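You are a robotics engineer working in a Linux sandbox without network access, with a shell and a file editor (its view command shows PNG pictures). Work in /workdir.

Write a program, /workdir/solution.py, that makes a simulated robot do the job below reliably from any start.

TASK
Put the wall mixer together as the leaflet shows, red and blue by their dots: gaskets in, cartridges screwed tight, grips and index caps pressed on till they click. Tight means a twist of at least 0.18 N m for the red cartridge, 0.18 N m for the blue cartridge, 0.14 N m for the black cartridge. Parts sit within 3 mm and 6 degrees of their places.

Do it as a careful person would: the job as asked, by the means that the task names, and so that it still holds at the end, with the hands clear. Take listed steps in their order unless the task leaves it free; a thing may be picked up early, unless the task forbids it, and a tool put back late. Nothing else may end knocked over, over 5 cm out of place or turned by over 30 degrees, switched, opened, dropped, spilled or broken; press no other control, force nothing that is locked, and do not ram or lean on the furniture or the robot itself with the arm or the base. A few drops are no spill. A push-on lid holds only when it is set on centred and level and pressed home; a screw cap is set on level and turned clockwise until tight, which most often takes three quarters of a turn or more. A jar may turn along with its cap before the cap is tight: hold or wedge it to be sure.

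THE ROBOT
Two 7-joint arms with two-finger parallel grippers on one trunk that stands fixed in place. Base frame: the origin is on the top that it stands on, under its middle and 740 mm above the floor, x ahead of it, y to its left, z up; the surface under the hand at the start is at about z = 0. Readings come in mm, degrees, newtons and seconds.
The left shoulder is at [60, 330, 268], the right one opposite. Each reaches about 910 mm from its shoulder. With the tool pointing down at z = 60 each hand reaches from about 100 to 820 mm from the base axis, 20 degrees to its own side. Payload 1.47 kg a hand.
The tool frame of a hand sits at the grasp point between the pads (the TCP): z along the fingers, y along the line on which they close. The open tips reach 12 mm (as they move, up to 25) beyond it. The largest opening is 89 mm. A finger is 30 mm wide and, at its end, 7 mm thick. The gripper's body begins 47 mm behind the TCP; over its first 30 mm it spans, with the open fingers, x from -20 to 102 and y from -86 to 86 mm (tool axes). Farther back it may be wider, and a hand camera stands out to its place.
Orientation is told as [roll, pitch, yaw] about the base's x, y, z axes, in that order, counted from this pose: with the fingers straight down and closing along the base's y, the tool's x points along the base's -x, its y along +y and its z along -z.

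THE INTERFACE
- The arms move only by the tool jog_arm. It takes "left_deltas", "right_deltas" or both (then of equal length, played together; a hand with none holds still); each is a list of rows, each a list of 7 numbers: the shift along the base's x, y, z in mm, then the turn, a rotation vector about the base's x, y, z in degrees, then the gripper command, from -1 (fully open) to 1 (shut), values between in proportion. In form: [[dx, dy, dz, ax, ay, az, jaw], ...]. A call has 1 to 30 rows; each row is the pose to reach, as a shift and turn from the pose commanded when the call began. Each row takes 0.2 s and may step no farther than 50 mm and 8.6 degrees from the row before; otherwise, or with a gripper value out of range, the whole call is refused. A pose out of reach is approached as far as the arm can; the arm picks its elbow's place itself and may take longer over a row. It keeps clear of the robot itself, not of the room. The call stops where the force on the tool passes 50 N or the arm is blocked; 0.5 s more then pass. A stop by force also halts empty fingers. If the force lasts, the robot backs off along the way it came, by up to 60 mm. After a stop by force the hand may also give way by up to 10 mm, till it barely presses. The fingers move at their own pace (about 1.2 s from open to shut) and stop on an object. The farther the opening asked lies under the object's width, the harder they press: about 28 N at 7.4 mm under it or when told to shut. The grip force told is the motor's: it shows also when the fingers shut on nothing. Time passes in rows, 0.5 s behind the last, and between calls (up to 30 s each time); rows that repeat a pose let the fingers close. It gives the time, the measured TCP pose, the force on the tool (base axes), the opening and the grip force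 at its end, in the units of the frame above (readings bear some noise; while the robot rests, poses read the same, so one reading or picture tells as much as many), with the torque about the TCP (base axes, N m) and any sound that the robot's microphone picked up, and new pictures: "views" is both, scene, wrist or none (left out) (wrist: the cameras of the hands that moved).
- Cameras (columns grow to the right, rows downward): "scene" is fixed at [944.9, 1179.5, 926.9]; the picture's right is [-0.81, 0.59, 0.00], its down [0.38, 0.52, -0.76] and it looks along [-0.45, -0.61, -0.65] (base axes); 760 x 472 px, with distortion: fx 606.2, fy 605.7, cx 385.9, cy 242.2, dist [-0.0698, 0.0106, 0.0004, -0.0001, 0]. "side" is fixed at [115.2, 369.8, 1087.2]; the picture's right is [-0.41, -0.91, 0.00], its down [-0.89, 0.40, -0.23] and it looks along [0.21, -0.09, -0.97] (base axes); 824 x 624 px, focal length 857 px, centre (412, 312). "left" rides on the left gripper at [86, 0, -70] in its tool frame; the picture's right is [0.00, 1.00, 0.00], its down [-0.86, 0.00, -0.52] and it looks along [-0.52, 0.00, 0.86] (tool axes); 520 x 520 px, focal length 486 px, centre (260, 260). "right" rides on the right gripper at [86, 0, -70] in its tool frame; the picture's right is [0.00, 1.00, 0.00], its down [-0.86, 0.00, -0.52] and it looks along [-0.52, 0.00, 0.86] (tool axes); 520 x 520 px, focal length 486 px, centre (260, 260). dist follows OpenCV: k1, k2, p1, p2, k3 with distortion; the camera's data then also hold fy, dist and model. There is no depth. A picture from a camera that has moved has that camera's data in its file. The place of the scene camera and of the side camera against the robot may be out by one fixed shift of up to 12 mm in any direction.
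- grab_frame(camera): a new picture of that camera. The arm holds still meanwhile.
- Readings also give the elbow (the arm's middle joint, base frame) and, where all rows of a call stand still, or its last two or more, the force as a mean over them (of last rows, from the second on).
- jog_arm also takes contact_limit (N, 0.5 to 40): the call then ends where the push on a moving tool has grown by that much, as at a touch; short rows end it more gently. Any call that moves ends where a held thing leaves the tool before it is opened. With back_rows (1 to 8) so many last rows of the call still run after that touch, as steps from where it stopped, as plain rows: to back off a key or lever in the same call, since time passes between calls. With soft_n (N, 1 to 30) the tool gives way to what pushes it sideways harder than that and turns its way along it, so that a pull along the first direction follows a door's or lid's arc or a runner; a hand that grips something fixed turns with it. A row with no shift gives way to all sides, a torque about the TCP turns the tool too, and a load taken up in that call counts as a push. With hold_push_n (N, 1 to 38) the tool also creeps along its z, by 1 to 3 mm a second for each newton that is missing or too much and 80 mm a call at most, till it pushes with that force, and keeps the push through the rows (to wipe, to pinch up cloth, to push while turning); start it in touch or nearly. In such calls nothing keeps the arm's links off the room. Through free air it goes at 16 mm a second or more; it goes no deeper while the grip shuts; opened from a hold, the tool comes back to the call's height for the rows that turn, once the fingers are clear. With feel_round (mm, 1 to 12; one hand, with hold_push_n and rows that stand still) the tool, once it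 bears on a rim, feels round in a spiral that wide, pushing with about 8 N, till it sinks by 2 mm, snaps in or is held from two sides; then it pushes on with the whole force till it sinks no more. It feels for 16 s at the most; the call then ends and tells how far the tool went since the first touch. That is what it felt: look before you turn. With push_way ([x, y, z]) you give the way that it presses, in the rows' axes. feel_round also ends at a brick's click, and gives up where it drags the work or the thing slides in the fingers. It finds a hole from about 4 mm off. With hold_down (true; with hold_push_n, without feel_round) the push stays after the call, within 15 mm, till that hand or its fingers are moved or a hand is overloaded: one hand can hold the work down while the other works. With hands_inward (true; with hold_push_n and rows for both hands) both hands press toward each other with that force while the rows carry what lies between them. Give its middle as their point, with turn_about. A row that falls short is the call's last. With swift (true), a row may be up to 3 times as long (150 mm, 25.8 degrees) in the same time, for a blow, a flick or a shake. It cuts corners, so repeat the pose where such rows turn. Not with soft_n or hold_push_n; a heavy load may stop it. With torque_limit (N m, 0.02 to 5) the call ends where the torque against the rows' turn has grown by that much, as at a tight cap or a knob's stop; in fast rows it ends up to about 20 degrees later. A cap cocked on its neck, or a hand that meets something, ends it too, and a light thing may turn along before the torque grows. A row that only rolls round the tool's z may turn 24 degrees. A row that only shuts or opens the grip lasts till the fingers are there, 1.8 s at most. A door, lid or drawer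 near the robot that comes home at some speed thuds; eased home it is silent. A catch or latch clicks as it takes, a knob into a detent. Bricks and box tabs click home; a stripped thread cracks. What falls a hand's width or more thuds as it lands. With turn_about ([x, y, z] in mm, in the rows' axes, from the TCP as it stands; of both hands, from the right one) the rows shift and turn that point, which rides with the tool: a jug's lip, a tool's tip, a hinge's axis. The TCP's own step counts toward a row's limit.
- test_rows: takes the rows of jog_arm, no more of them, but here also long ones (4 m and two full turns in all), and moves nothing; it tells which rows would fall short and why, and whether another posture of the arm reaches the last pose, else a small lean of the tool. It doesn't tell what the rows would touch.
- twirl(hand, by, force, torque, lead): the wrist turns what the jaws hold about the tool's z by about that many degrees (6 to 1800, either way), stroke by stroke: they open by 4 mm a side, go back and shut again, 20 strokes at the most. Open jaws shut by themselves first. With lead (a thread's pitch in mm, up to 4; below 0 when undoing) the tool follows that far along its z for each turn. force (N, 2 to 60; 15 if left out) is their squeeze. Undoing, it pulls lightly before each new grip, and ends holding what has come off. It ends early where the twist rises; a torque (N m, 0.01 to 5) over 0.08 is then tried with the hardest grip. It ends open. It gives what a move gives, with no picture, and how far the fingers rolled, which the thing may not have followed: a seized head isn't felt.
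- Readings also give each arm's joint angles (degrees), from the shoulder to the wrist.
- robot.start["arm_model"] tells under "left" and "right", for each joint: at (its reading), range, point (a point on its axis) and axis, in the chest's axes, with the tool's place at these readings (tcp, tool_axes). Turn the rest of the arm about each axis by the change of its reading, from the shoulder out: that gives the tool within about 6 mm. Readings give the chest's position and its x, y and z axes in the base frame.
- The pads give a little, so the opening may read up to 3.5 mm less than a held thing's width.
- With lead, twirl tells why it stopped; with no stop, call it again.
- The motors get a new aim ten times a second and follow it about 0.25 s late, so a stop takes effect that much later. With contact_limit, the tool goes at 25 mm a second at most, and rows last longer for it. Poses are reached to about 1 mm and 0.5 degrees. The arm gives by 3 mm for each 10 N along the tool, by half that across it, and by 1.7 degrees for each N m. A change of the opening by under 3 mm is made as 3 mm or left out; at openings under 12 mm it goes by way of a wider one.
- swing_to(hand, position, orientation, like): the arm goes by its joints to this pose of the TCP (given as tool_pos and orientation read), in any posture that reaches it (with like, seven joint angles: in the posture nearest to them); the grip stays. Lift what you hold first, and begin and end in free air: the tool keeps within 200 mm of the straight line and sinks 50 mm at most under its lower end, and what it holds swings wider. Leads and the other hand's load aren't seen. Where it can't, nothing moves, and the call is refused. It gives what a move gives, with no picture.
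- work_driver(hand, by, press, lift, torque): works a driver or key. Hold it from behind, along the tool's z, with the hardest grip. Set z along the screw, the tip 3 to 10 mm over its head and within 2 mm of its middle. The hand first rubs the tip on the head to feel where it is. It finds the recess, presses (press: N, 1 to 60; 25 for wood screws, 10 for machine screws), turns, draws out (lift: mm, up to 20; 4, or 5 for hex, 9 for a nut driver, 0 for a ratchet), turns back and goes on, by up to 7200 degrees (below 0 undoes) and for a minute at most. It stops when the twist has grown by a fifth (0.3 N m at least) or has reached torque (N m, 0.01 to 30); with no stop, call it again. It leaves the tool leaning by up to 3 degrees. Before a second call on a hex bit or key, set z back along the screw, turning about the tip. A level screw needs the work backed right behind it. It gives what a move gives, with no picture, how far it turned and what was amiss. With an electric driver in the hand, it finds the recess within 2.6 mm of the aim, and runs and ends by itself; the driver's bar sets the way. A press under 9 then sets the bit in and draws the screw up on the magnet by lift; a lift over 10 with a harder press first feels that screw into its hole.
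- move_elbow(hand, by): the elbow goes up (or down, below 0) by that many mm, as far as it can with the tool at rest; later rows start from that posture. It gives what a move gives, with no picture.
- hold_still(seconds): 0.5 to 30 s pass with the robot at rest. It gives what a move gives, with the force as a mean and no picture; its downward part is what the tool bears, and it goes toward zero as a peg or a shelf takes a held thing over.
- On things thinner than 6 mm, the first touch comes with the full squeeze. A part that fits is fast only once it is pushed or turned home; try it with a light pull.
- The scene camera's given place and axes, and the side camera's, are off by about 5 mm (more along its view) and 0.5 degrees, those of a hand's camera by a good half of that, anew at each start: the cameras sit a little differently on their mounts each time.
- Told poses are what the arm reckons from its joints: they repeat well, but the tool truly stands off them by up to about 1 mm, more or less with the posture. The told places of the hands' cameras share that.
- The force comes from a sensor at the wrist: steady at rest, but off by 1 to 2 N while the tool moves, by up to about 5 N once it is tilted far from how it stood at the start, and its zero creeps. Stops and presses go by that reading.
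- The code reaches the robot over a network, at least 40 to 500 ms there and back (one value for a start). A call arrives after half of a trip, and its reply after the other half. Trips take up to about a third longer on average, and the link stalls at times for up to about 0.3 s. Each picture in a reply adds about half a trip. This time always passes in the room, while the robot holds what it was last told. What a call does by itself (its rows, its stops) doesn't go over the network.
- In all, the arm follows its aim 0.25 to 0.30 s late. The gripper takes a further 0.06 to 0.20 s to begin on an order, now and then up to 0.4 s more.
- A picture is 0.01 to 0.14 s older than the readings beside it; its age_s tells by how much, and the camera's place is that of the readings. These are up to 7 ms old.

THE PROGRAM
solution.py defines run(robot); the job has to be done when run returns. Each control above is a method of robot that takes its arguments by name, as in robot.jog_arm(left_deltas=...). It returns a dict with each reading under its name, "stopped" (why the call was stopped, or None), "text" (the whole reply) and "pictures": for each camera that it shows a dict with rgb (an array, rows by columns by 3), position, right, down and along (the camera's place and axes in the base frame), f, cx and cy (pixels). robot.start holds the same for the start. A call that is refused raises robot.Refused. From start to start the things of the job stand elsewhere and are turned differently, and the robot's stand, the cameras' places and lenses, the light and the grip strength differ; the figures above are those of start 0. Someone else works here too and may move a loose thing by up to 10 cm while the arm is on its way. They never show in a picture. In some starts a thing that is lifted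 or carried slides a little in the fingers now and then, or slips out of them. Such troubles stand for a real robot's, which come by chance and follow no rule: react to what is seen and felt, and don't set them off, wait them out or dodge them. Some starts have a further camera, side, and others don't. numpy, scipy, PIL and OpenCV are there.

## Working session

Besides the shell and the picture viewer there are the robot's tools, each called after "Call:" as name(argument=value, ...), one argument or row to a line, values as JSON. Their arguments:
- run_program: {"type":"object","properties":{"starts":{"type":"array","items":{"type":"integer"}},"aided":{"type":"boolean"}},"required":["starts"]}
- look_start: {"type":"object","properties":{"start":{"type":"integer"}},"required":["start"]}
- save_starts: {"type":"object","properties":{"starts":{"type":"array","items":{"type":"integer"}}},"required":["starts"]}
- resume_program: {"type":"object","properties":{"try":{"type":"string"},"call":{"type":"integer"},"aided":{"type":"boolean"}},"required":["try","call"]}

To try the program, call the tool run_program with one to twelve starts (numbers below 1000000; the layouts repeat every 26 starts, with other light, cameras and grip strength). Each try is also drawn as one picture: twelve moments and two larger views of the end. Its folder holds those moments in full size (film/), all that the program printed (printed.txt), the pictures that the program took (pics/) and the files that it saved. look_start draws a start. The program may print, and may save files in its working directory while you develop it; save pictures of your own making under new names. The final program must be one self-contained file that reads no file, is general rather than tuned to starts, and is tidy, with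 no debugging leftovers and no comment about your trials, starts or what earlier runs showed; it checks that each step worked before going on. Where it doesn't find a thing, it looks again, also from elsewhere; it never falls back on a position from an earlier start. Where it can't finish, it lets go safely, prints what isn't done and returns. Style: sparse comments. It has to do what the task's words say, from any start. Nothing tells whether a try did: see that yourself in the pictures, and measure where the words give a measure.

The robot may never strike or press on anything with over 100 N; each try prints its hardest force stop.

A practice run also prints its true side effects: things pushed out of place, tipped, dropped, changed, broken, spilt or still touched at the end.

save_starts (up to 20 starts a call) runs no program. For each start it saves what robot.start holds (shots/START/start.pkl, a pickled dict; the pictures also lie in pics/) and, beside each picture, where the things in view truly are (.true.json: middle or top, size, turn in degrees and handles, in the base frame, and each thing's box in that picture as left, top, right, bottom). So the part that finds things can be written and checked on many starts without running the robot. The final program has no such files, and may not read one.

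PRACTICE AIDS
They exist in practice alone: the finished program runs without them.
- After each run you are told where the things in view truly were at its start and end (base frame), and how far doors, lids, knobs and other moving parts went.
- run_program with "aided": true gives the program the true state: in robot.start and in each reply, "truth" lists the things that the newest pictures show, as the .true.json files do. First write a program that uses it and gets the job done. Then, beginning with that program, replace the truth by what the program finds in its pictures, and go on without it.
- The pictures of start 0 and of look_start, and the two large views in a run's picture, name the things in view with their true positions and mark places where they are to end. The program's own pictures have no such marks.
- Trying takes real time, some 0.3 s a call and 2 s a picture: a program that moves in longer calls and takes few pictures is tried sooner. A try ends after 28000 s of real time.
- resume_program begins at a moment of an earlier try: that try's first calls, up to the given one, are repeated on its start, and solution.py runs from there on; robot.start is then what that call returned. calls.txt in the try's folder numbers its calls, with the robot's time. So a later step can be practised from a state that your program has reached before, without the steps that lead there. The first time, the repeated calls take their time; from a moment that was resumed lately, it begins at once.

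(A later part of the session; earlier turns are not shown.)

```bash
cd /workdir && cat src/j_job.py dev/hook.py
```

```text
# Assembly

STEPS = [(form, colour) for form, colours in (
    ("gasket", ("red", "blue")), ("cartridge", SEAT_X), ("sleeve", SEAT_X), ("grip", ("red",)),
    ("diverter grip", ("black",)), ("grip", ("blue",)), ("cap", ("red", "blue"))) for colour in colours]
# Height of each part's foot where it meets what is on the seat, below which it may be let go, and where it is home.
LEVELS = {"gasket": (99, 102, 96), "cartridge": (99, 94, 85.5), "sleeve": (138, 91.5, 88), "grip": (138, 131.5, 126.5),
          "diverter grip": (137, 130.5, 125.5), "cap": (157, 153.7, 150)}
PRESSED = ("grip", "diverter grip", "cap")
HOVER = 20


class Assembly(Handler):
    """Fits the parts to the mixer."""

    def choose(self, form, colour):
        loose = [p for p in self.table.parts if p.form == form and p.colour in ("", colour) and not p.fitted]
        if form == "grip":
            return max(loose, key=lambda p: p.redness * (1 if colour == "red" else -1))
        return min(loose, key=lambda p: p.centre is None)

    def seat(self, colour, z, hand=None):
        return self.table.mixer_for.get(hand or self.hand, self.table.mixer).seat(colour, z)

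    def seat_stances(self, hand, part, colour, centre=None):
        """Stances over the seat for a part held upright at this centre in the tool frame."""
        (entry, _, home), (height, rise, deepest) = LEVELS[part.form], PINCH[part.form]
        if centre is None:
            centre = (tip(2 * part.radius) + height + rise - deepest - part.length / 2) * Z
        R = pointing(np.arange(0, 360, 15))
        P = self.seat(colour, part.length / 2, hand) - R @ centre
        skip = ["mixer", part] + [p for p in self.table.parts if p.fitted == colour]
        shape = padded(hand_balls(2 * part.radius + 14), 4)
        return self.rig.postures(hand, P + (entry + HOVER) * Z, R, np.zeros(len(R)), shape, skip, [P + home * Z])

    def install(self, form, colour):
        table, trouble = self.table, None
        self.fitters = [hand for hand in table.hands if any(self.seat_stances(hand, self.choose(form, colour), colour))]
        if not self.fitters:
            raise Lost("no hand reaches the seat")
        for _ in range(20):
            part, self.rig.clicks = self.choose(form, colour), 0
            print("STEP", form, colour, _)
            try:
                placed, trouble = self.recover(part, colour, trouble) if trouble else self.bring(part, colour), None
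                if placed:
                    self.fasten(part, colour)
                    part.fitted = colour
                    table.put(part, table.mixer.seat(colour, LEVELS[form][2] + part.length / 2))
                    return
            except Failed as failure:
                print(f"{form}, {colour} seat: {failure}; trying again")
                trouble = failure
        raise Lost("too many tries have failed")

    def bring(self, part, colour):
        """Takes the part a stage nearer to its seat; tells whether it is now on it."""
        if part.trust < (SEEN if part.upright() else EXAMINED):
            self.table.seek(part)
        if len(part.missed) > 3 and self.nudge(part):
            return False
        purpose, grasp = self.approach(part)
        if not grasp or self.choose(part.form, colour) is not part:
            return False
        self.take(part, purpose, grasp)
        if purpose is FIT:
            self.place(part, colour)
        else:
            self.set_down()
        return purpose is FIT

    def place(self, part, colour):
        def foot():
            p, R = rig.pose(hand)
            return (p + R @ self.centre)[2] - part.length / 2

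        rig, hand, (entry, rest, home) = self.rig, self.hand, LEVELS[part.form]
        stance = rig.carry_to(self.seat_stances(hand, part, colour, self.centre))
        if not stance:
            raise Failed("there is no way to the seat")
        for again in (False, True):
            self.check_hold(look=again)
            p = self.seat(colour, part.length / 2) - stance.R @ self.centre
            if not rig.jog(hand, p + (entry + 5) * Z, step=3, contact_limit=4):
                rig.jog(hand, p + (home - 3) * Z, step=0.7 if part.form == "gasket" else 1.5, contact_limit=3)
            print("   FOOT %.1f" % foot())
            for radius in (3, 6):
                if part.form != "gasket" and (foot() > rest or (part.form in PRESSED and radius == 3)):
                    rig.jog(hand, rows=4, hold_push_n=16, feel_round=radius)
                    print("   FOOT %.1f" % foot())
            if foot() < rest or rig.clicks:
                self.let_go()
                return
            rig.jog(hand, stance.p, stance.R, step=4, contact_limit=15)
        raise Failed(f"the {part.name} does not go onto its seat")

    def fasten(self, part, colour):
        """Screws or presses the part home, with the open hand over it, and checks that it is there."""
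        rig, hand, top = self.rig, self.hand, LEVELS[part.form][2] + part.length
        part.trust = GUESSED
        if part.form == "gasket":
            self.back_off(70)
            if not self.shows_on_seat(part, colour, self.eyes.snap(hand)):
                raise Failed("the gasket does not show on its seat")
            return
        if part.form == "cartridge":
            self.tighten(colour)
        opening = 28 if part.form == "sleeve" else 0
        over = self.seat(colour, top + tip(opening))
        rig.jog(hand, at_height(rig.aim[hand][0], over[2] + 20), step=10)
        rig.jaws(hand, opening)
        rig.jog(hand, over + 16 * Z)
        rig.jog(hand, over - 5 * Z, step=1.5, contact_limit=3)
        print("   TOP %.1f" % (rig.pose(hand)[0][2] - over[2]))
        if part.form in PRESSED and rig.pose(hand)[0][2] > over[2] - 3:
            self.press()
            print("   TOP %.1f" % (rig.pose(hand)[0][2] - over[2]))
        proud = rig.pose(hand)[0][2] - over[2]
        rig.jog(hand, over + 60 * Z, step=15)
        if abs(proud) > 3 or (part.form in PRESSED and not rig.clicks):
            raise Failed(f"the {part.name} is not home")

    def tighten(self, colour):
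        rig, hand = self.rig, self.hand
        rig.jog(hand, self.seat(colour, 108 + tip(26)), step=4, contact_limit=5)
        for _ in range(4):
            reply = rig.call("twirl", hand=hand, by=1800, force=15, torque=0.35, lead=1.8)
            rig.aim[hand], rig.opening[hand] = rig.pose(hand), rig.width(hand)
            if "torque asked for" in (reply["stopped"] or ""):
                return
        raise Failed("the cartridge does not come tight")

    def press(self):
        rig, hand = self.rig, self.hand
        for _ in range(3):
            rig.jog(hand, rows=12, hold_push_n=38, soft_n=3)
            if rig.clicks:
                return
            rig.jog(hand, rig.pose(hand)[0] + 5 * Z)
            rig.jog(hand, rig.aim[hand][0] - 25 * Z, step=1, contact_limit=40)

    def shows_on_seat(self, part, colour, picture, heights=(0,)):
        view = picture.without((), True)
        home = self.seat(colour, LEVELS[part.form][2] + part.length / 2)
        first = max((part.match(view, home + height * Z, [Z], 2) for height in heights), key=lambda s: s.score)
        fitted = part.fit_freely([view], first)
        print("   SEATED %.2f %.2f" % (first.score, fitted.score), (fitted.centre - home).round(1))
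        return first.score > (0.45 if part.form in ("gasket", "cap") else 0.3) and fitted.score > 0.6

    def recover(self, part, colour, trouble):
        """Frees the hand after a failure; tells whether the part has slipped right onto its seat."""
        rig, table = self.rig, self.table
        if self.part and isinstance(trouble, Slipped):
            self.let_go()
            fall = part.centre - np.arange(0, part.centre[2], 2)[:, None] * Z
            landed = np.minimum(rig.space.distance(fall, [part]), fall[:, 2]) < min(part.radius, part.length / 2) + 2
            table.put(part, fall[landed.argmax()], Z, GUESSED)
            if norm((part.centre - self.seat(colour, 0))[:2]) < 20 and rig.go_first(self.seat_stances(self.hand, part, colour), [part]):
                entry, _, home = LEVELS[part.form]
                rig.jaws(self.hand, 2 * part.radius + 14)
                self.back_off(30)
                return self.shows_on_seat(part, colour, self.eyes.snap(self.hand), np.arange(0, min(entry - home, 12), 2))
        caught = self.back_off(40)
        if self.part and caught:
            self.let_go()
            self.back_off()
        elif self.part:
            self.set_down()
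        return False

    def withdraw(self):
        """Lowers anything still held onto what lies below, and takes both hands out of the way."""
        rig = self.rig
        with contextlib.suppress(Failed):
            if self.part:
                rig.jog(self.hand, at_height(rig.aim[self.hand][0], 0), step=4, contact_limit=4)
                self.let_go()
                self.back_off()
        for hand in HANDS:
            with contextlib.suppress(Failed):
                rig.park(hand)


def run(robot):
    parts = [Part(form, colour if form in ("cartridge", "diverter grip", "cap") else "") for form, colour in STEPS]
    table, left = Table(Rig(robot), parts), list(STEPS)
    assembly = Assembly(table)
    try:
        table.explore()
        while left:
            assembly.install(*left[0])
            left.pop(0)
    except (Failed, Lost) as reason:
        print(f"Stopped: {reason}. Not done: " + ", ".join(f"{form} on the {colour} seat" for form, colour in left))
    assembly.withdraw()


import pickle,time,sys,traceback
LOG={'n':0,'last':[],'sum':[]}
_picture_of=picture_of
def picture_of(rig,camera,data,mount=np.zeros(6)):
    d={k:v for k,v in data.items() if k!='rgb'}
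    f=sys._getframe(1);names=[];held=None
    while f:
        names.append(f.f_code.co_name);me=f.f_locals.get('self')
        if isinstance(me,Handler) and me.part: held=(me.part.form,me.part.colour,me.centre,me.axis)
        if isinstance(me,Table): LOG['table']=me
        f=f.f_back
    tag=[n for n in names if n not in('snap','look','<listcomp>')][0];m=LOG['table'].mixer
    pickle.dump({'pic':d,'png':cv2.imencode('.png',data['rgb'][...,::-1])[1],'camera':camera,'mount':mount,'tag':tag,'truth':LOG['last'],'held':held,'mixer':m and (*m.p[:2],m.yaw),'step':LOG.get('step'),'state':{k:v for k,v in rig.now.items() if k not in('pictures','truth','text')}},open(f"x_{LOG['n']:03d}.pkl",'wb'))
    info=''
    if held and LOG['last']:
        p,R=rig.pose(camera);c=p+R@held[2];t=min(LOG['last'],key=lambda t:norm(c-t['centre']))
        info=f"true {t['name']} off {((t['centre']-c)@R).round(1)} tilt {t['tilt']}"
    if tag=='fasten' and LOG['last']:
        col=LOG['step'].split()[-2];c=m.seat(col,0)
        info=' '.join(f"{t['name']} {(t['centre']-c).round(1)} t{t['tilt']};" for t in LOG['last'] if norm((t['centre']-c)[:2])<30)
    print('   pic',LOG['n'],tag,info);LOG['n']+=1
    return _picture_of(rig,camera,data,mount)
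_put=Table.put
def put(self,part,centre,axis=Z,trust=SEEN):
    old=part.centre;_put(self,part,centre,axis,trust);info=''
    if LOG['last'] and sys._getframe(1).f_code.co_name in('confirm','examine'):
        t=min(LOG['last'],key=lambda t:norm(centre-t['centre']));info=f"true {t['name']} off {(t['centre']-centre).round(1)} tilt {t['tilt']}"
    print('   put',sys._getframe(1).f_code.co_name,part.name,centre.round(1),axis.round(2),'new' if old is None else 'moved %.1f'%norm(centre-old),info)
Table.put=put
_approach=Handler.approach
def approach(self,part):
    t=time.process_time();purpose,g=_approach(self,part)
    if g: print('   PLAN',self.hand,{id(FIT):'fit',id(STAND):'stand',id(LAY):'lay',id(FREE):'free',id(MOVE):'move'}[id(purpose)],'pitch,bank',np.degrees(np.arcsin(g.R[2,:2])).round(),'tilt',g.tilt,'held',((part.centre-g.P)@g.R).round(1),'spare %.0f cost %.0f red %.0f cpu %.1f'%(g.opening-g.width,g.cost,part.redness,time.process_time()-t))
    else: print('unconfirmed',part.name)
    return purpose,g
Handler.approach=approach
class Spy:
    def __init__(s,r): s.r=r;s.start=r.start;s.Refused=r.Refused;LOG['last']=r.start.get('truth',[])
    def __getattr__(s,name):
        f=getattr(s.r,name)
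        def g(**k):
            LOG['calls']=LOG.get('calls',0)+1
            try: r=f(**k)
            except s.Refused as e: LOG['calls']-=1;print('   !! REFUSED',name,str(e)[:200],{a:np.round(b).tolist() for a,b in k.items() if a in('position','like')});raise
            if name=='grab_frame': LOG['last']=r.get('truth',[]);return r
            h=k.get('hand') or ('left' if 'left_deltas' in k else 'right')
            extra=[l[:200].replace('stopped: the force on the tool changed by as much as was asked','TOUCH').split('; the commanded')[0] for l in r['text'].split('\n') if not l.startswith(('left_','right_','chest','time_s','stops so far','head pan')) and 'joints allow' not in l]
            o={a:b for a,b in k.items() if a not in('hand','position','orientation','like') and 'deltas' not in a}
            dq=f" dq {np.abs(np.array(k['like'])-r[h+'_joint angles']).max():.0f}" if 'like' in k else ''
            LOG['t']=r['time_s']
            print(f"   #{LOG['calls']} {r['time_s']:.0f} {name[:5]} {h[0]}",r[h+'_tool_pos'],np.round(r[h+'_orientation']).astype(int).tolist(),*(('q',np.round(r[h+'_joint angles']).astype(int).tolist(),dq) if name!='jog_arm' else ()),'F',r[h+'_ft_force'],'w',r[h+'_grip_width'],r[h+'_gripper_force'],o or '',extra or '')
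            return r
        return g
_print=print
def print(*a,**k):
    t=' '.join(map(str,a))
    if t.startswith('STEP'): LOG['step']=t[5:]
    elif not t.startswith(' '): LOG['sum'].append(f"[{LOG.get('step')} #{LOG.get('calls',0)}] {t.strip().split(' seat: ')[-1].replace('; trying again','')[:70]}")
    _print(*a,**k)
_run=run
def run(robot):
    try: _run(Spy(robot))
    except Exception: _print(traceback.format_exc());LOG['sum'].append('EXC '+traceback.format_exc()[-200:])
    _print(' '*2500);_print('SUMMARY t=%.0f cpu=%.0f'%(LOG.get('t',0),time.process_time()),' | '.join(LOG['sum'])[:1100])
```

```bash
cd /workdir && cat src/e_picture.py src/f_mixer.py src/f_parts.py
```

```text
# Pictures

PLAIN, RED, BLUE, BRASS, FIBRE, BRIGHT, BLACK, DARK, HOLLOW, WOOD, TINT = range(11)


def ramp(values, low, high):
    return np.clip((values - low) / (high - low), 0, 1)


def classify(tone):
    """How well each pixel fits each kind of surface."""
    u, v, light = tone.transpose(2, 0, 1)
    red = ramp(u - 0.3 * v, 0.36, 0.56)
    blue = ramp(v, -0.34, -0.52)
    brass = ramp(v - 0.8 * u, 0.22, 0.4)
    fibre = ramp(u - 0.5 * v, 0.13, 0.22) * ramp(u, 0.7, 0.5)
    grey = ramp(u, -0.07, -0.14) * (1 - blue)
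    plain = 1 - np.max([red, blue, brass, fibre, grey], 0)
    wood = ramp(v - 1.3 * u, 0.03, 0.1) * ramp(light, -0.1, 0.15) * plain
    tint = np.maximum(ramp(u - 0.3 * v, 0.12, 0.3), ramp(v, -0.26, -0.42))
    dark = ramp(light, -0.1, -0.5)
    return np.dstack([plain, red, blue, brass, fibre, grey * ramp(light, -0.3, 0.1), grey * ramp(light, 0.4, 0),
                      dark, np.maximum(grey, dark), wood, tint])


def edge_field(image, faint):
    """The direction of the edges as doubled angles; faint edges count less."""
    dx, dy = [cv2.Sobel(np.float32(image), -1, *order, scale=1 / 8) for order in ((1, 0), (0, 1))]
    field = np.dstack([(dx * dx - dy * dy).sum(2), (2 * dx * dy).sum(2)])
    return field / (norm(field)[..., None] + faint ** 2)


class Picture:
    """A picture with its camera's geometry; colours are told as log ratios to the table's colour."""

    def __init__(self, data, mount=np.zeros(6)):
        self.told = (np.array(data["position"], float),
                     Rotation.from_matrix(np.array([data["right"], data["down"], data["along"]]).T).as_matrix())
        self.focal = np.array([data["f"], data.get("fy", data["f"])])
        self.middle = np.array([data["cx"], data["cy"]]) - 0.5
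        self.k1, self.k2 = data.get("dist", (0, 0))[:2]
        self.remount(mount)
        self.rgb = cv2.GaussianBlur(np.asarray(data["rgb"], np.float32), (0, 0), 0.8)
        self.shown, self.robot, self.cluttered = np.ones(self.rgb.shape[:2], np.uint8), [], False
        r, g, b = np.log(self.rgb + 4).transpose(2, 0, 1)
        tone = np.dstack([r - g, g - b, (r + g + b) / 3])
        sample, brown = tone[::4, ::4].reshape(-1, 3), np.array([0.28, 0.34, 4.3])
        for span in (0.15, 0.1, 0.08, 0.06, 0.06):
            near = (np.abs(sample - brown) < [span, 1.3 * span, 0.6]).all(1)
            if near.sum() > 200:
                brown = np.median(sample[near], 0)
        self.brown, self.tone = brown, tone - brown.astype(np.float32)
        self.classes = classify(self.tone)

    def remount(self, mount):
        p, R = self.told
        self.p, self.R = p + R @ mount[:3], R @ Rotation.from_rotvec(mount[3:], degrees=True).as_matrix()
        return self

    def stretch(self, n):
        r2 = np.minimum((n * n).sum(-1, keepdims=True), 2)
        return 1 + self.k1 * r2 + self.k2 * r2 * r2

    def project(self, points):
        q = (points - self.p) @ self.R
        n = q[..., :2] / np.maximum(q[..., 2:], 1)
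        return n * self.stretch(n) * self.focal + self.middle

    def rays(self, pixels):
        n = bent = (pixels - self.middle) / self.focal
        for _ in range(4):
            n = bent / self.stretch(n)
        return unit(np.concatenate([n, np.ones(n.shape[:-1] + (1,))], -1) @ self.R.T)

    def on_level(self, pixels, z):
        rays = self.rays(pixels)
        return self.p + rays * (z - self.p[2]) / np.minimum(rays[..., 2:], -1e-3)

    def scale(self, point):
        """Pixels to the millimetre at this point."""
        return self.focal[0] / np.maximum((point - self.p) @ self.R[:, 2], 1)

    def read(self, image, points, outside=0.0):
        """The image's values where these points show."""
        u, v = np.moveaxis(np.rint(self.project(points)).astype(int), -1, 0)
        rows, columns = self.shown.shape
        i, j = np.clip(v, 0, rows - 1), np.clip(u, 0, columns - 1)
        shows = (i == v) & (j == u) & (self.shown[i, j] > 0)
        return np.where(shows[..., None] if image.ndim == 3 else shows, image[i, j], outside)

    def edges(self, points, tangents, reach, sides=None):
        """Seeks edges across an outline, between the surfaces at its two sides; gives pixels, normals and merits."""
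        pixels = self.project(points)
        normals = unit(self.project(points + 0.2 * tangents) - pixels) @ [[0, 1], [-1, 0]]
        steps, each = np.arange(-int(2 * reach) - 4, int(2 * reach) + 5) / 2, np.arange(len(points))
        line = np.float32(pixels[:, None] + steps[:, None] * normals[:, None])
        rgb = cv2.remap(self.rgb, line, None, cv2.INTER_LINEAR, borderMode=cv2.BORDER_REPLICATE)
        slope = norm(rgb[:, 5:-1] - rgb[:, 1:-5])
        before, here, after = slope[:, :-2], slope[:, 1:-1], slope[:, 2:]
        merit = np.sqrt(here / (norm(rgb[:, 4:-4]) + 25)) * (here >= before) * (here >= after)
        shown = cv2.remap(self.shown, line, None, cv2.INTER_NEAREST)
        merit *= shown[:, 8:] * shown[:, :-8] * self.read(self.shown, points)[:, None]
        if sides is not None:
            u, v = np.clip(np.rint(line).astype(int), 0, np.array(self.shown.shape[::-1]) - 1).transpose(2, 0, 1)
            leaning = self.classes[v, u, sides[1][:, None]] - self.classes[v, u, sides[0][:, None]]
            merit *= np.clip(leaning[:, 8:] - leaning[:, :-8], 0.05, 1)
        best = each, np.argmax(merit * (1 - 0.4 * (steps[4:-4] / reach) ** 2), 1)
        shifts = steps[4:-4] + 0.25 * np.clip((before - after) / np.minimum(before - 2 * here + after, -1e-6), -1, 1)
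        return pixels + shifts[best][:, None] * normals, normals, merit[best]

    def without(self, solids=(), cluttered=False):
        """This picture with the robot and the solids blanked out; cluttered if more than the table lies behind the parts."""
        picture = copy.copy(self)
        picture.shown, picture.cluttered = np.ones_like(self.shown), cluttered
        for corners in self.robot + [(grid(*np.outer(half + 1, [-1, 1]))[:, None] + radius * ring(12)).reshape(-1, 3) @ R.T + centre
                                     for centre, R, half, radius, _ in solids]:
            cloud = np.linspace(corners[:, None], corners[::len(corners) // 9 + 1], 12).reshape(-1, 3)
            cloud = cloud[(cloud - self.p) @ self.R[:, 2] > 10]
            if len(cloud):
                cv2.fillConvexPoly(picture.shown, cv2.convexHull(np.int32(self.project(cloud))), 0)
        return picture

    def table(self):
        u, v, light = cv2.GaussianBlur(self.tone, (0, 0), 1.2).transpose(2, 0, 1)
        return (np.abs(u) < 0.09) & (np.abs(v - 1.3 * u) < 0.09) & (np.abs(light + 0.15) < 0.6) & (self.shown > 0)

    def table_points(self):
        """Points on the rim of the table's surface as far as it shows."""
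        mask = cv2.morphologyEx(np.uint8(cv2.blur(np.float32(self.table()), (7, 7)) > 0.7), cv2.MORPH_OPEN, np.ones((9, 9)))
        rims = [c[:, 0] for c in cv2.findContours(mask, cv2.RETR_EXTERNAL, cv2.CHAIN_APPROX_SIMPLE)[0]
                if cv2.contourArea(c) > 1500]
        patches = [self.on_level(rim, 0) for rim in rims]
        return np.vstack([np.zeros((0, 3))] + [p for p in patches if norm(p - [300, 0, 0]).min() < 700])

    def spots(self, surface, diameter, z, least=0.15):
        """Places at height z where a patch of this surface, or else of anything but table, stands out."""
        size = max(3, int(diameter * self.scale(self.on_level(self.middle, z)))) // 2 * 2 + 1
        share = np.float32(self.classes[..., surface] if surface else ~self.table()) * self.shown
        contrast = cv2.blur(share, (size, size)) - cv2.blur(share, (2 * size + 1, 2 * size + 1))
        contrast = cv2.GaussianBlur(contrast, (0, 0), size / 6)
        rows, columns = np.nonzero((contrast == maximum_filter(contrast, size)) & (contrast > least))
        return self.on_level(np.c_[columns, rows][np.argsort(-contrast[rows, columns])[:10]], z)


def picture_of(rig, camera, data, mount=np.zeros(6)):
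    """Makes a Picture that knows where the robot stood."""
    picture = Picture(data, mount)
    sphere = unit(grid([-1, 0, 1], [-1, 0, 1], [-1, 0, 1]))
    for hand in HANDS:
        width, (p, R) = rig.width(hand), rig.pose(hand)
        (centres,), radii, link = rig.arms[hand].balls(rig.joints(hand)[None], hand_balls(width))
        apart = (link < 6) | (hand != camera)
        picture.robot += [centre + (radius + 9) * sphere for centre, radius in zip(centres[apart], radii[apart])]
        for side in (-1, 1) if hand == camera else ():
            for finger in (grid([-16, 16], [-0.7, 8], [-50, 1]), grid([-10, 10], [0, 16], [-50, -9])):
                picture.robot.append((finger + [0, width / 2, tip(width)]) * [1, side, 1] @ R.T + p)
    return picture

# The mixer

PLATE_TOP = 15.0
DOTS = np.array([[-78, -43.5, PLATE_TOP], [78, -43.5, PLATE_TOP]])
SCREWS = grid([-128, 128], [-51.5, 51.5], [PLATE_TOP])
SEAT_X = {"red": -78.0, "black": 0.0, "blue": 78.0}


class Place:
    """Where a thing stands on the table."""

    def __init__(self, x, y, yaw):
        self.p, self.yaw, self.R = np.array([x, y, 0.0]), yaw, turn(Z, yaw)

    def at(self, points):
        return np.asarray(points, float) @ self.R.T + self.p

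    def covers(self, point, half):
        return bool((np.abs((point - self.p) @ self.R)[:2] < half).all())


class Mixer(Place):
    """The mixer's plate, with the spout along -y; sense is 1 where the blue dot lies towards +x, else -1."""

    def __init__(self, x, y, yaw, sense=1):
        super().__init__(x, y, yaw)
        self.sense = sense

    def seat(self, colour, z):
        return self.at([self.sense * SEAT_X[colour], 8.5, z])

    def solids(self):
        pipes = [([-102, 8.5, 58], [102, 8.5, 58], 19), ([0, 54, 58], [0, -45, 58], 12),
                 ([0, -40, 59], [0, -78, 78], 12), ([0, -70, 77], [0, -111, 77], 13)]
        pipes += [([x, 8.5, low], [x, 8.5, high], radius) for x in SEAT_X.values()
                  for low, high, radius in ((15 if x else 40, 88, 21), (88, 96, 16), (15, 24, 31)) if x or high > 24]
        return [box(self.at([0, 0, 7.5]), self.R, [278, 125, PLATE_TOP], 2)] + [
            cylinder(a, unit(b - a), radius, norm(b - a), 2) for (a, b), radius in ((self.at(p[:2]), p[2]) for p in pipes)]


def find_mixer(picture):
    """The plate by its red and blue dot, or None."""
    dots = [picture.spots(paint, 16, PLATE_TOP) for paint in (RED, BLUE)]
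    white = picture.classes[..., BRIGHT]
    front = grid([-115, -100, -56, -40, 40, 56, 100, 115], [-56, -45, -34], [PLATE_TOP])
    beyond = grid([-110, -80, -50, 50, 80, 110], [-85], [PLATE_TOP])
    best, found = 0.45, None
    for red, blue, sense in itertools.product(*dots, (1, -1)):
        if abs(norm(blue - red) - 156) < 9:
            yaw = heading(sense * (blue - red))
            mixer = Mixer(*((red + blue) / 2 - turn(Z, yaw) @ DOTS.mean(0))[:2], yaw, sense)
            score = picture.read(white, mixer.at(front), 0.5).mean() - picture.read(white, mixer.at(beyond), 0.3).mean()
            if score > best:
                best, found = score, mixer
    return found


def find_mark(picture, guess, radius, reach):
    """The pixel of a dot or screw on the plate near the guessed place, or None."""
    spokes, light = ring(24), picture.tone[..., 2]
    places = guess + grid(*[np.arange(-reach, reach + 0.1, 0.7)] * 2, [0])
    step = (picture.read(light, places[:, None] + (radius + 1.6) * spokes, -9)
            - picture.read(light, places[:, None] + (radius - 1.2) * spokes, 9))
    score = np.percentile(step, 15, axis=1) + 0.2 * step.mean(1)
    if score.max() < 0.15:
        return None
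    place = places[np.argmax(score)]
    for _ in range(3):
        pixels, _, strength = picture.edges(place + radius * spokes, np.cross(Z, spokes), 2.5)
        off = ((picture.on_level(pixels, guess[2]) - place) * spokes).sum(1) - radius
        terms = np.c_[spokes[:, :2], np.ones(len(spokes))]
        fit = least_squares(lambda x: (terms @ x - off) * (strength > 0), np.zeros(3), loss="cauchy", f_scale=0.15)
        place = place + at_height(fit.x, 0)
    good = np.mean((np.abs(fit.fun) < 0.35) & (strength > 0)) > 0.8 and abs(fit.x[2]) < 0.6
    return picture.project(place) if good else None


def calibrate(pictures, mixer, doubt):
    """Refines the hand camera's mount, and the mixer's place within about doubt mm, on the dots and screws."""
    def moved(x):
        return Mixer(*(mixer.p[:2] + x[6:8]), mixer.yaw + x[8], mixer.sense)

    def misses(x):
        errors = [picture.remount(x[:6]).project(moved(x).at(point)) - pixel for picture, point, pixel in seen]
        return np.r_[np.ravel(errors) / 0.4, x / [3, 3, 4, 0.5, 0.5, 0.5, doubt, doubt, doubt / 4]]

    marks, x = [(point, 8.9) for point in DOTS] + [(point, 3.9) for point in SCREWS], np.zeros(9)
    for reach in (8, 2.1):
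        seen = [(picture, point, find_mark(picture, moved(x).at(point), radius, reach))
                for picture in [p.remount(x[:6]).without() for p in pictures] for point, radius in marks]
        seen = [s for s in seen if s[2] is not None]
        x = least_squares(misses, x, loss="soft_l1").x
    return x[:6], moved(x), len(seen)


# Parts

CHROME, GLOSS, PAINT = (BRIGHT, PLAIN), (BLACK, DARK), None
# Outlines from the foot up: height, radius and the surface that leads there. A surface that mirrors
# looks different where it shows the ceiling and where it shows the table.
OUTLINES = {
    "gasket": [(0, 12.5, FIBRE), (0, 15.8, FIBRE), (4, 15.8, FIBRE), (4, 12.5, FIBRE), (0, 12.5, FIBRE)],
    "cartridge": [(0, 0, BRASS), (0, 6.8, BRASS), (2, 8.8, BRASS), (14, 8.8, BRASS), (14, 15, BRASS), (16, 15, BRASS),
                  (27.2, 13.6, BRASS), (27.2, 8.9, BRASS), (39, 8.9, PAINT), (40, 8, PAINT), (40, 3.9, PAINT),
                  (51.8, 3.8, BRASS), (52, 0, BRASS)],
    "sleeve": [(0, 0, HOLLOW), (0, 18, HOLLOW), (0, 20.4, CHROME), (29, 19.6, CHROME), (31, 9.8, CHROME), (31, 0, DARK)],
    "grip": [(0, 0, DARK), (0, 4, DARK), (0, 22.5, CHROME), (6, 22.5, TINT), (22, 21.9, CHROME), (24, 6.1, CHROME),
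             (30, 6.1, BRIGHT), (30, 0, BRIGHT)],
    "diverter grip": [(0, 0, GLOSS), (0, 17, GLOSS), (26.5, 16.5, GLOSS), (28, 0, GLOSS)],
    "cap": [(0, 0, PAINT), (0, 10.5, PAINT), (8, 10.5, PAINT), (10, 9, PAINT), (10.5, 0, PAINT)],
}
PAINTS = {"red": RED, "blue": BLUE, "black": BLACK, "": PLAIN}
# Height and radius of the hole that tells the two ends of a part apart.
BORES = {"sleeve": (31, 9.8), "diverter grip": (0, 4), "cap": (0, 6.5)}
LYING = turn(Z, np.arange(0, 360, 20)) @ turn(Y, 100) @ Z
RESTING = np.vstack([Z, -Z, ring(18)])
TUMBLED = np.vstack([RESTING] + [turn(Z, np.arange(0, 360, step)) @ turn(Y, 90 + side * slope) @ Z
                                 for slope, step in ((22, 24), (45, 30), (68, 60)) for side in (-1, 1)])
GUESSED, SEEN, EXAMINED = range(3)
Sighting = collections.namedtuple("Sighting", "score centre axis")


class Part:
    """A round part: its look, and where its centre and axis are thought to be."""

    def __init__(self, form, colour=""):
        self.form, self.colour, self.name = form, colour, f"{colour} {form}".strip()
        heights, self.radii = np.array([row[:2] for row in OUTLINES[form]], float).T
        self.length, self.radius = heights.max(), self.radii.max()
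        self.heights = heights - self.length / 2 + 0.01 * np.arange(len(heights))
        self.surfaces = np.array([np.broadcast_to(PAINTS[colour] if row[2] is PAINT else row[2], 2)
                                  for row in OUTLINES[form][1:]])
        self.surface = {"gasket": FIBRE, "cartridge": BRASS, "sleeve": BRIGHT, "grip": BRIGHT}.get(form, PAINTS[colour])
        self.centre, self.axis, self.redness = None, Z, 0.0
        self.trust, self.missed, self.fitted = GUESSED, [], None

    def foot(self):
        return self.centre - self.axis * self.length / 2

    def upright(self):
        return bool(self.axis[2] > 0.995)

    def solids(self):
        pieces = [(0, 14, 9), (14, 28, 15), (28, 52, 9)] if self.form == "cartridge" else [(0, self.length, self.radius)]
        return [cylinder(self.foot() + low * self.axis, self.axis, r, high - low, 1.5) for low, high, r in pieces]

    def depth_below(self, axis):
        """How far the part reaches below its centre."""
        return np.max(self.radii * norm(axis[..., None, :2]) - self.heights * axis[..., 2:], -1)

    def resting(self, centre, axis):
        """The pose that the part takes on the table when it is let go in this one."""
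        axes = unit(axis + np.outer(np.arange(-0.2, 0.21, 0.02), Z))
        axis = Z if axis[2] > 0.995 else axes[self.depth_below(axes).argmin()]
        return at_height(centre, self.depth_below(axis)), axis

    def shows(self, picture, centre):
        return picture.read(picture.shown, centre + self.radius * ring(12)).mean() > 0.55

    def cast(self, centre, axis, eye, targets):
        """The surfaces that the eye sees along its rays through the targets, and how far behind these they lie."""
        frame, h, r = frame_along(axis), self.heights[:, None], self.radii[:, None]
        o, d = (targets - centre) @ frame, unit(targets - eye) @ frame
        rise = np.diff(h, axis=0)
        slope = np.diff(r, axis=0) / rise
        ro, rd = r[:-1] + slope * (o[:, 2] - h[:-1]), slope * d[:, 2]
        a, b, c = [(i[:, :2] * j[:, :2]).sum(1) - k for i, j, k in ((d, d, rd * rd), (o, d, ro * rd), (o, o, ro * ro))]
        with np.errstate(invalid="ignore", divide="ignore"):
            t = (np.multiply.outer([-1, 1], np.sqrt(b * b - a * c)) - b) / a
            t = np.where(np.abs((o[:, 2] + t * d[:, 2] - h[:-1]) / rise - 0.5) <= 0.5, t, 999).min(0)
        piece, depth = t.argmin(0), t.min(0)
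        normal = unit(np.c_[unit((o + depth[:, None] * d)[:, :2]), -slope[piece]])
        downward = (d - 2 * normal * (d * normal).sum(1, keepdims=True)) @ frame[2] < 0.1
        return np.where(depth < 999, self.surfaces[piece, 1 * downward], PLAIN), depth

    def outline(self, centre, axis, picture):
        """Points on the edges that show, with their tangents and the surfaces at their two sides."""
        eye = picture.p
        spokes, side = ring(48) @ frame_along(axis).T, unit(np.cross(axis, centre - eye))
        points = [centre + h * axis + r * spokes[::1 if r > 9.5 else 2] for h, r in zip(self.heights, self.radii) if r]
        tangents = [np.cross(axis, rim - centre) for rim in points]
        for i in np.flatnonzero(np.diff(self.heights) > 5):
            h = np.arange(self.heights[i] + 1.5, self.heights[i + 1] - 1, 1.5)[:, None]
            r = np.interp(h, self.heights[i:i + 2], self.radii[i:i + 2])
            points += [centre + h * axis + r * side, centre + h * axis - r * side]
            tangents.append(np.tile(axis, (2 * len(h), 1)))
        points, tangents = np.vstack(points), unit(np.vstack(tangents))
        across = np.cross(unit(points - eye), tangents)
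        (first, a), (second, b) = [self.cast(centre, axis, eye, points + s * unit(across)) for s in (-0.15, 0.15)]
        keep = ((first != second) | picture.cluttered & (np.abs(a - b) > 99)) & (np.minimum(a, b) > -3) & (norm(across) > 0.3)
        return points[keep], tangents[keep], None if picture.cluttered else (first[keep], second[keep])

    def match(self, picture, guess, axes, reach, level=None):
        """The best Sighting near the guess with one of these axes, resting on the level if one is given."""
        view = frame_along(unit(guess - picture.p))
        half = int(np.hypot(self.heights, self.radii).max()) + 6

        def plane(n):
            return guess + grid(*[np.arange(-n, n + 1)] * 2, [0]).reshape(2 * n + 1, -1, 3) @ view.T

        shown, classes, rgb = [np.float32(picture.read(image, plane(half + reach))) for image in (picture.shown, picture.classes, picture.rgb)]
        field = edge_field(np.log(rgb + 4), 0.06) * cv2.erode(shown, np.ones((3, 3)))[..., None]

        def share(image, template, least):
            size = norm(np.atleast_3d(template))
            seen = np.maximum(cv2.matchTemplate(shown, size, cv2.TM_CCORR), least * size.sum() + 1e-3)
            return np.clip(cv2.matchTemplate(image, template, cv2.TM_CCORR) / seen, 0.01, 1)

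        best = Sighting(0.0, guess, axes[0])
        for axis in axes:
            labels, depth = [a.reshape(2 * half + 1, -1) for a in self.cast(guess, axis, picture.p, plane(half).reshape(-1, 3))]
            masks = {label: np.float32(labels == label) for label in np.unique(labels) if label != PLAIN}
            if picture.cluttered:
                score = share(field, edge_field(np.dstack([depth < 999, labels > 0, *masks.values()]), 0.5), 0.7)
            else:
                away = cv2.distanceTransform(np.uint8(labels == PLAIN), cv2.DIST_L2, 3)
                score = share(classes[..., PLAIN], np.float32((away > 1) & (away < 5)), 0.5)
            for label, mask in masks.items():
                score = score * share(classes[..., label], mask, 0.6) ** min(1, mask.sum() / 150, 1 - picture.cluttered / 2)
            i, j = np.unravel_index(np.argmax(score), score.shape)
            if score[i, j] > best.score:
                centre = guess + view @ [i - reach, j - reach, 0]
                if level is not None:
                    centre = picture.on_level(picture.project(centre), level + self.depth_below(axis))
                best = Sighting(float(score[i, j]), centre, axis)
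        return best

    def fit(self, pictures, pose_of, spread):
        """Fits the edges of the part, posed by pose_of(x); the score is the share of them that is found."""
        x = np.zeros(len(spread))
        for reach in (3, 2, 1.2, 1.2):
            centre, axis = pose_of(x)
            found = []
            for picture in pictures:
                points, tangents, sides = self.outline(centre, axis, picture)
                scale, shown = picture.scale(centre), picture.read(picture.shown, points) > 0
                pixels, normals, merit = picture.edges(points, tangents, max(1.5, reach * scale), sides)
                found.append((picture, points[shown] - centre, pixels[shown], normals[shown] / scale, merit[shown]))
            weight = ramp(np.concatenate([f[4] for f in found]), 0.03, 0.2)

            def misses(x):
                moved, leaning = pose_of(x)
                R = Rotation.from_rotvec(np.cross(axis, leaning)).as_matrix()
                return np.concatenate([((picture.project(moved + points @ R.T) - pixels) * normals).sum(1)
                                       for picture, points, pixels, normals, _ in found])

            x = least_squares(lambda x: np.r_[weight * misses(x), 0.3 * x / spread], x, loss="cauchy", f_scale=reach / 4).x
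        agree = (np.abs(misses(x)) < max(0.6, 1.1 / scale)) & (weight > 0.3)
        return Sighting(float(agree.sum() / max(len(weight), 20)), *pose_of(x))

    def fit_resting(self, pictures, sighting, level):
        """Fits the part as it stands or lies on this level."""
        lying = abs(sighting.axis[2]) < 0.999

        def pose_of(x):
            axis = sighting.axis
            if lying:
                axis = turn(Z, x[2]) @ turn(unit(np.cross(Z, axis)), x[3]) @ axis
            return at_height(sighting.centre[:2] + x[:2], level + self.depth_below(axis)), axis

        return self.fit(pictures, pose_of, np.array([20, 20, 40, 10][:4 if lying else 2]))

    def fit_freely(self, pictures, sighting):
        frame = frame_along(sighting.axis)
        return self.fit(pictures, lambda x: (sighting.centre + x[:3], unit(frame @ [x[3], x[4], 57])), np.array([20, 20, 4, 15, 15]))

    def bore_evidence(self, pictures, centre, axis):
        """Above zero where the bore shows at the end that this axis puts it, below zero where it is missing."""
        height, radius = BORES[self.form]
        middle, spokes = centre + (height - self.length / 2) * axis, ring(32) @ frame_along(axis).T
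        points, total = middle + radius * spokes, 0.0
        for picture in pictures:
            facing = unit(middle - centre) @ unit(picture.p - middle)
            if facing > 0.25 and picture.read(picture.shown, points).mean() > 0.8:
                u, v = unit(picture.project(points + np.cross(axis, spokes)) - picture.project(points)).T
                shifts = grid(*[np.arange(-2, 2.1, 0.4)] * 2, [0]) @ picture.R.T
                field = picture.read(edge_field(np.log(picture.rgb + 4), 0.1 / picture.scale(middle)), points + shifts[:, None])
                total += facing * ((field * np.c_[v * v - u * u, -2 * u * v]).sum(2).mean(1).max() - 0.58)
        return total

    def right_end_up(self, pictures, centre, axis):
        if self.form in BORES:
            return max((axis, -axis), key=lambda way: self.bore_evidence(pictures, centre, way))
        return -axis if self.form == "gasket" and axis[2] < 0 else axis

    def make_out(self, pictures, guess):
        """The best Sighting in any pose near the guess, from several close pictures."""
        def likeness(sighting):
            usual = self.form != "cap" or not 0.2 < abs(sighting.axis[2]) < 0.98
            return (1 if usual else 0.8) * np.mean([self.match(picture, sighting.centre, [sighting.axis], 2).score for picture in pictures])

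        def crossing(axis):
            matches = [self.match(picture, guess, [axis], 16) for picture in pictures]
            planes = [(m.score * frame_along(unit(m.centre - p.p))[:, :2].T, m.centre) for m, p in zip(matches, pictures)]
            planes.append((0.03 * Z[None], guess))
            centre = np.linalg.lstsq(np.vstack([n for n, _ in planes]), np.concatenate([n @ p for n, p in planes]), None)[0]
            return Sighting(sum(m.score for m in matches), centre, axis)

        tries = [crossing(axis) for axis in TUMBLED]
        tries = tries[:2] + sorted(sorted(tries[2:], key=lambda s: s.score)[-24:], key=likeness)[-5:]
        fits = [self.fit_freely(pictures, self.fit_freely(pictures, s)) for s in tries]
        return max((s._replace(score=s.score * likeness(s)) for s in fits), key=lambda s: s.score)

    def settle(self, pictures, sighting, level):
        """Refines the sighting, if it fits a part that rests on this level."""
        axis = np.sign(sighting.axis[2]) * Z if norm(sighting.axis[:2]) * self.radius < 1.9 else sighting.axis
        if -7 < sighting.centre[2] - self.depth_below(axis) - level < 3.5:
            return self.fit_resting(pictures, sighting._replace(axis=axis), level)
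        return sighting

    def band_redness(self, picture):
        """Above zero where the grip's band shows red, below zero where it shows blue."""
        points = self.foot() + 3 * self.axis + self.radius * ring(36) @ frame_along(self.axis).T
        classes = picture.read(picture.classes, points[self.cast(self.centre, self.axis, picture.p, points)[0] == TINT])
        return float(np.sum(classes[:, RED] - classes[:, BLUE]))

    def spots(self, picture, surface=None):
        return picture.spots(surface, 1.85 * self.radius, min(15, self.length / 2), 0.1)

    def sightings(self, pictures, block):
        """Where the pictures show such a part, standing or lying."""
        found = []
        for picture in pictures:
            tries = [(spot, axes, 14, 0.0) for spot in self.spots(picture, self.surface)
                     for axes in ([Z], LYING)[:1 + (self.form == "cartridge")]]
            holders = {"gasket": PEGS, "cartridge": HOLES}.get(self.form, ()) if block else ()
            tries += [(block.at(p) + self.length / 2 * Z, [Z], 5, p[2]) for p in holders]
            for guess, axes, reach, level in tries:
                if not self.shows(picture, guess) or (block and not level and block.covers(guess, [85, 49])):
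                    continue
                first = self.match(picture, guess, axes, reach, level)
                if first.score > 0.2 and all(norm(first.centre - s.centre) > 5 or first.axis @ s.axis < 0.9 for s in found):
                    views = [p for p in pictures if p is picture or self.shows(p, first.centre)]
                    fitted = self.fit_resting(views, first, level)
                    looks = np.mean([self.match(p, fitted.centre, [fitted.axis], 2).score for p in views])
                    found.append(fitted._replace(score=looks * fitted.score))
        return found
```

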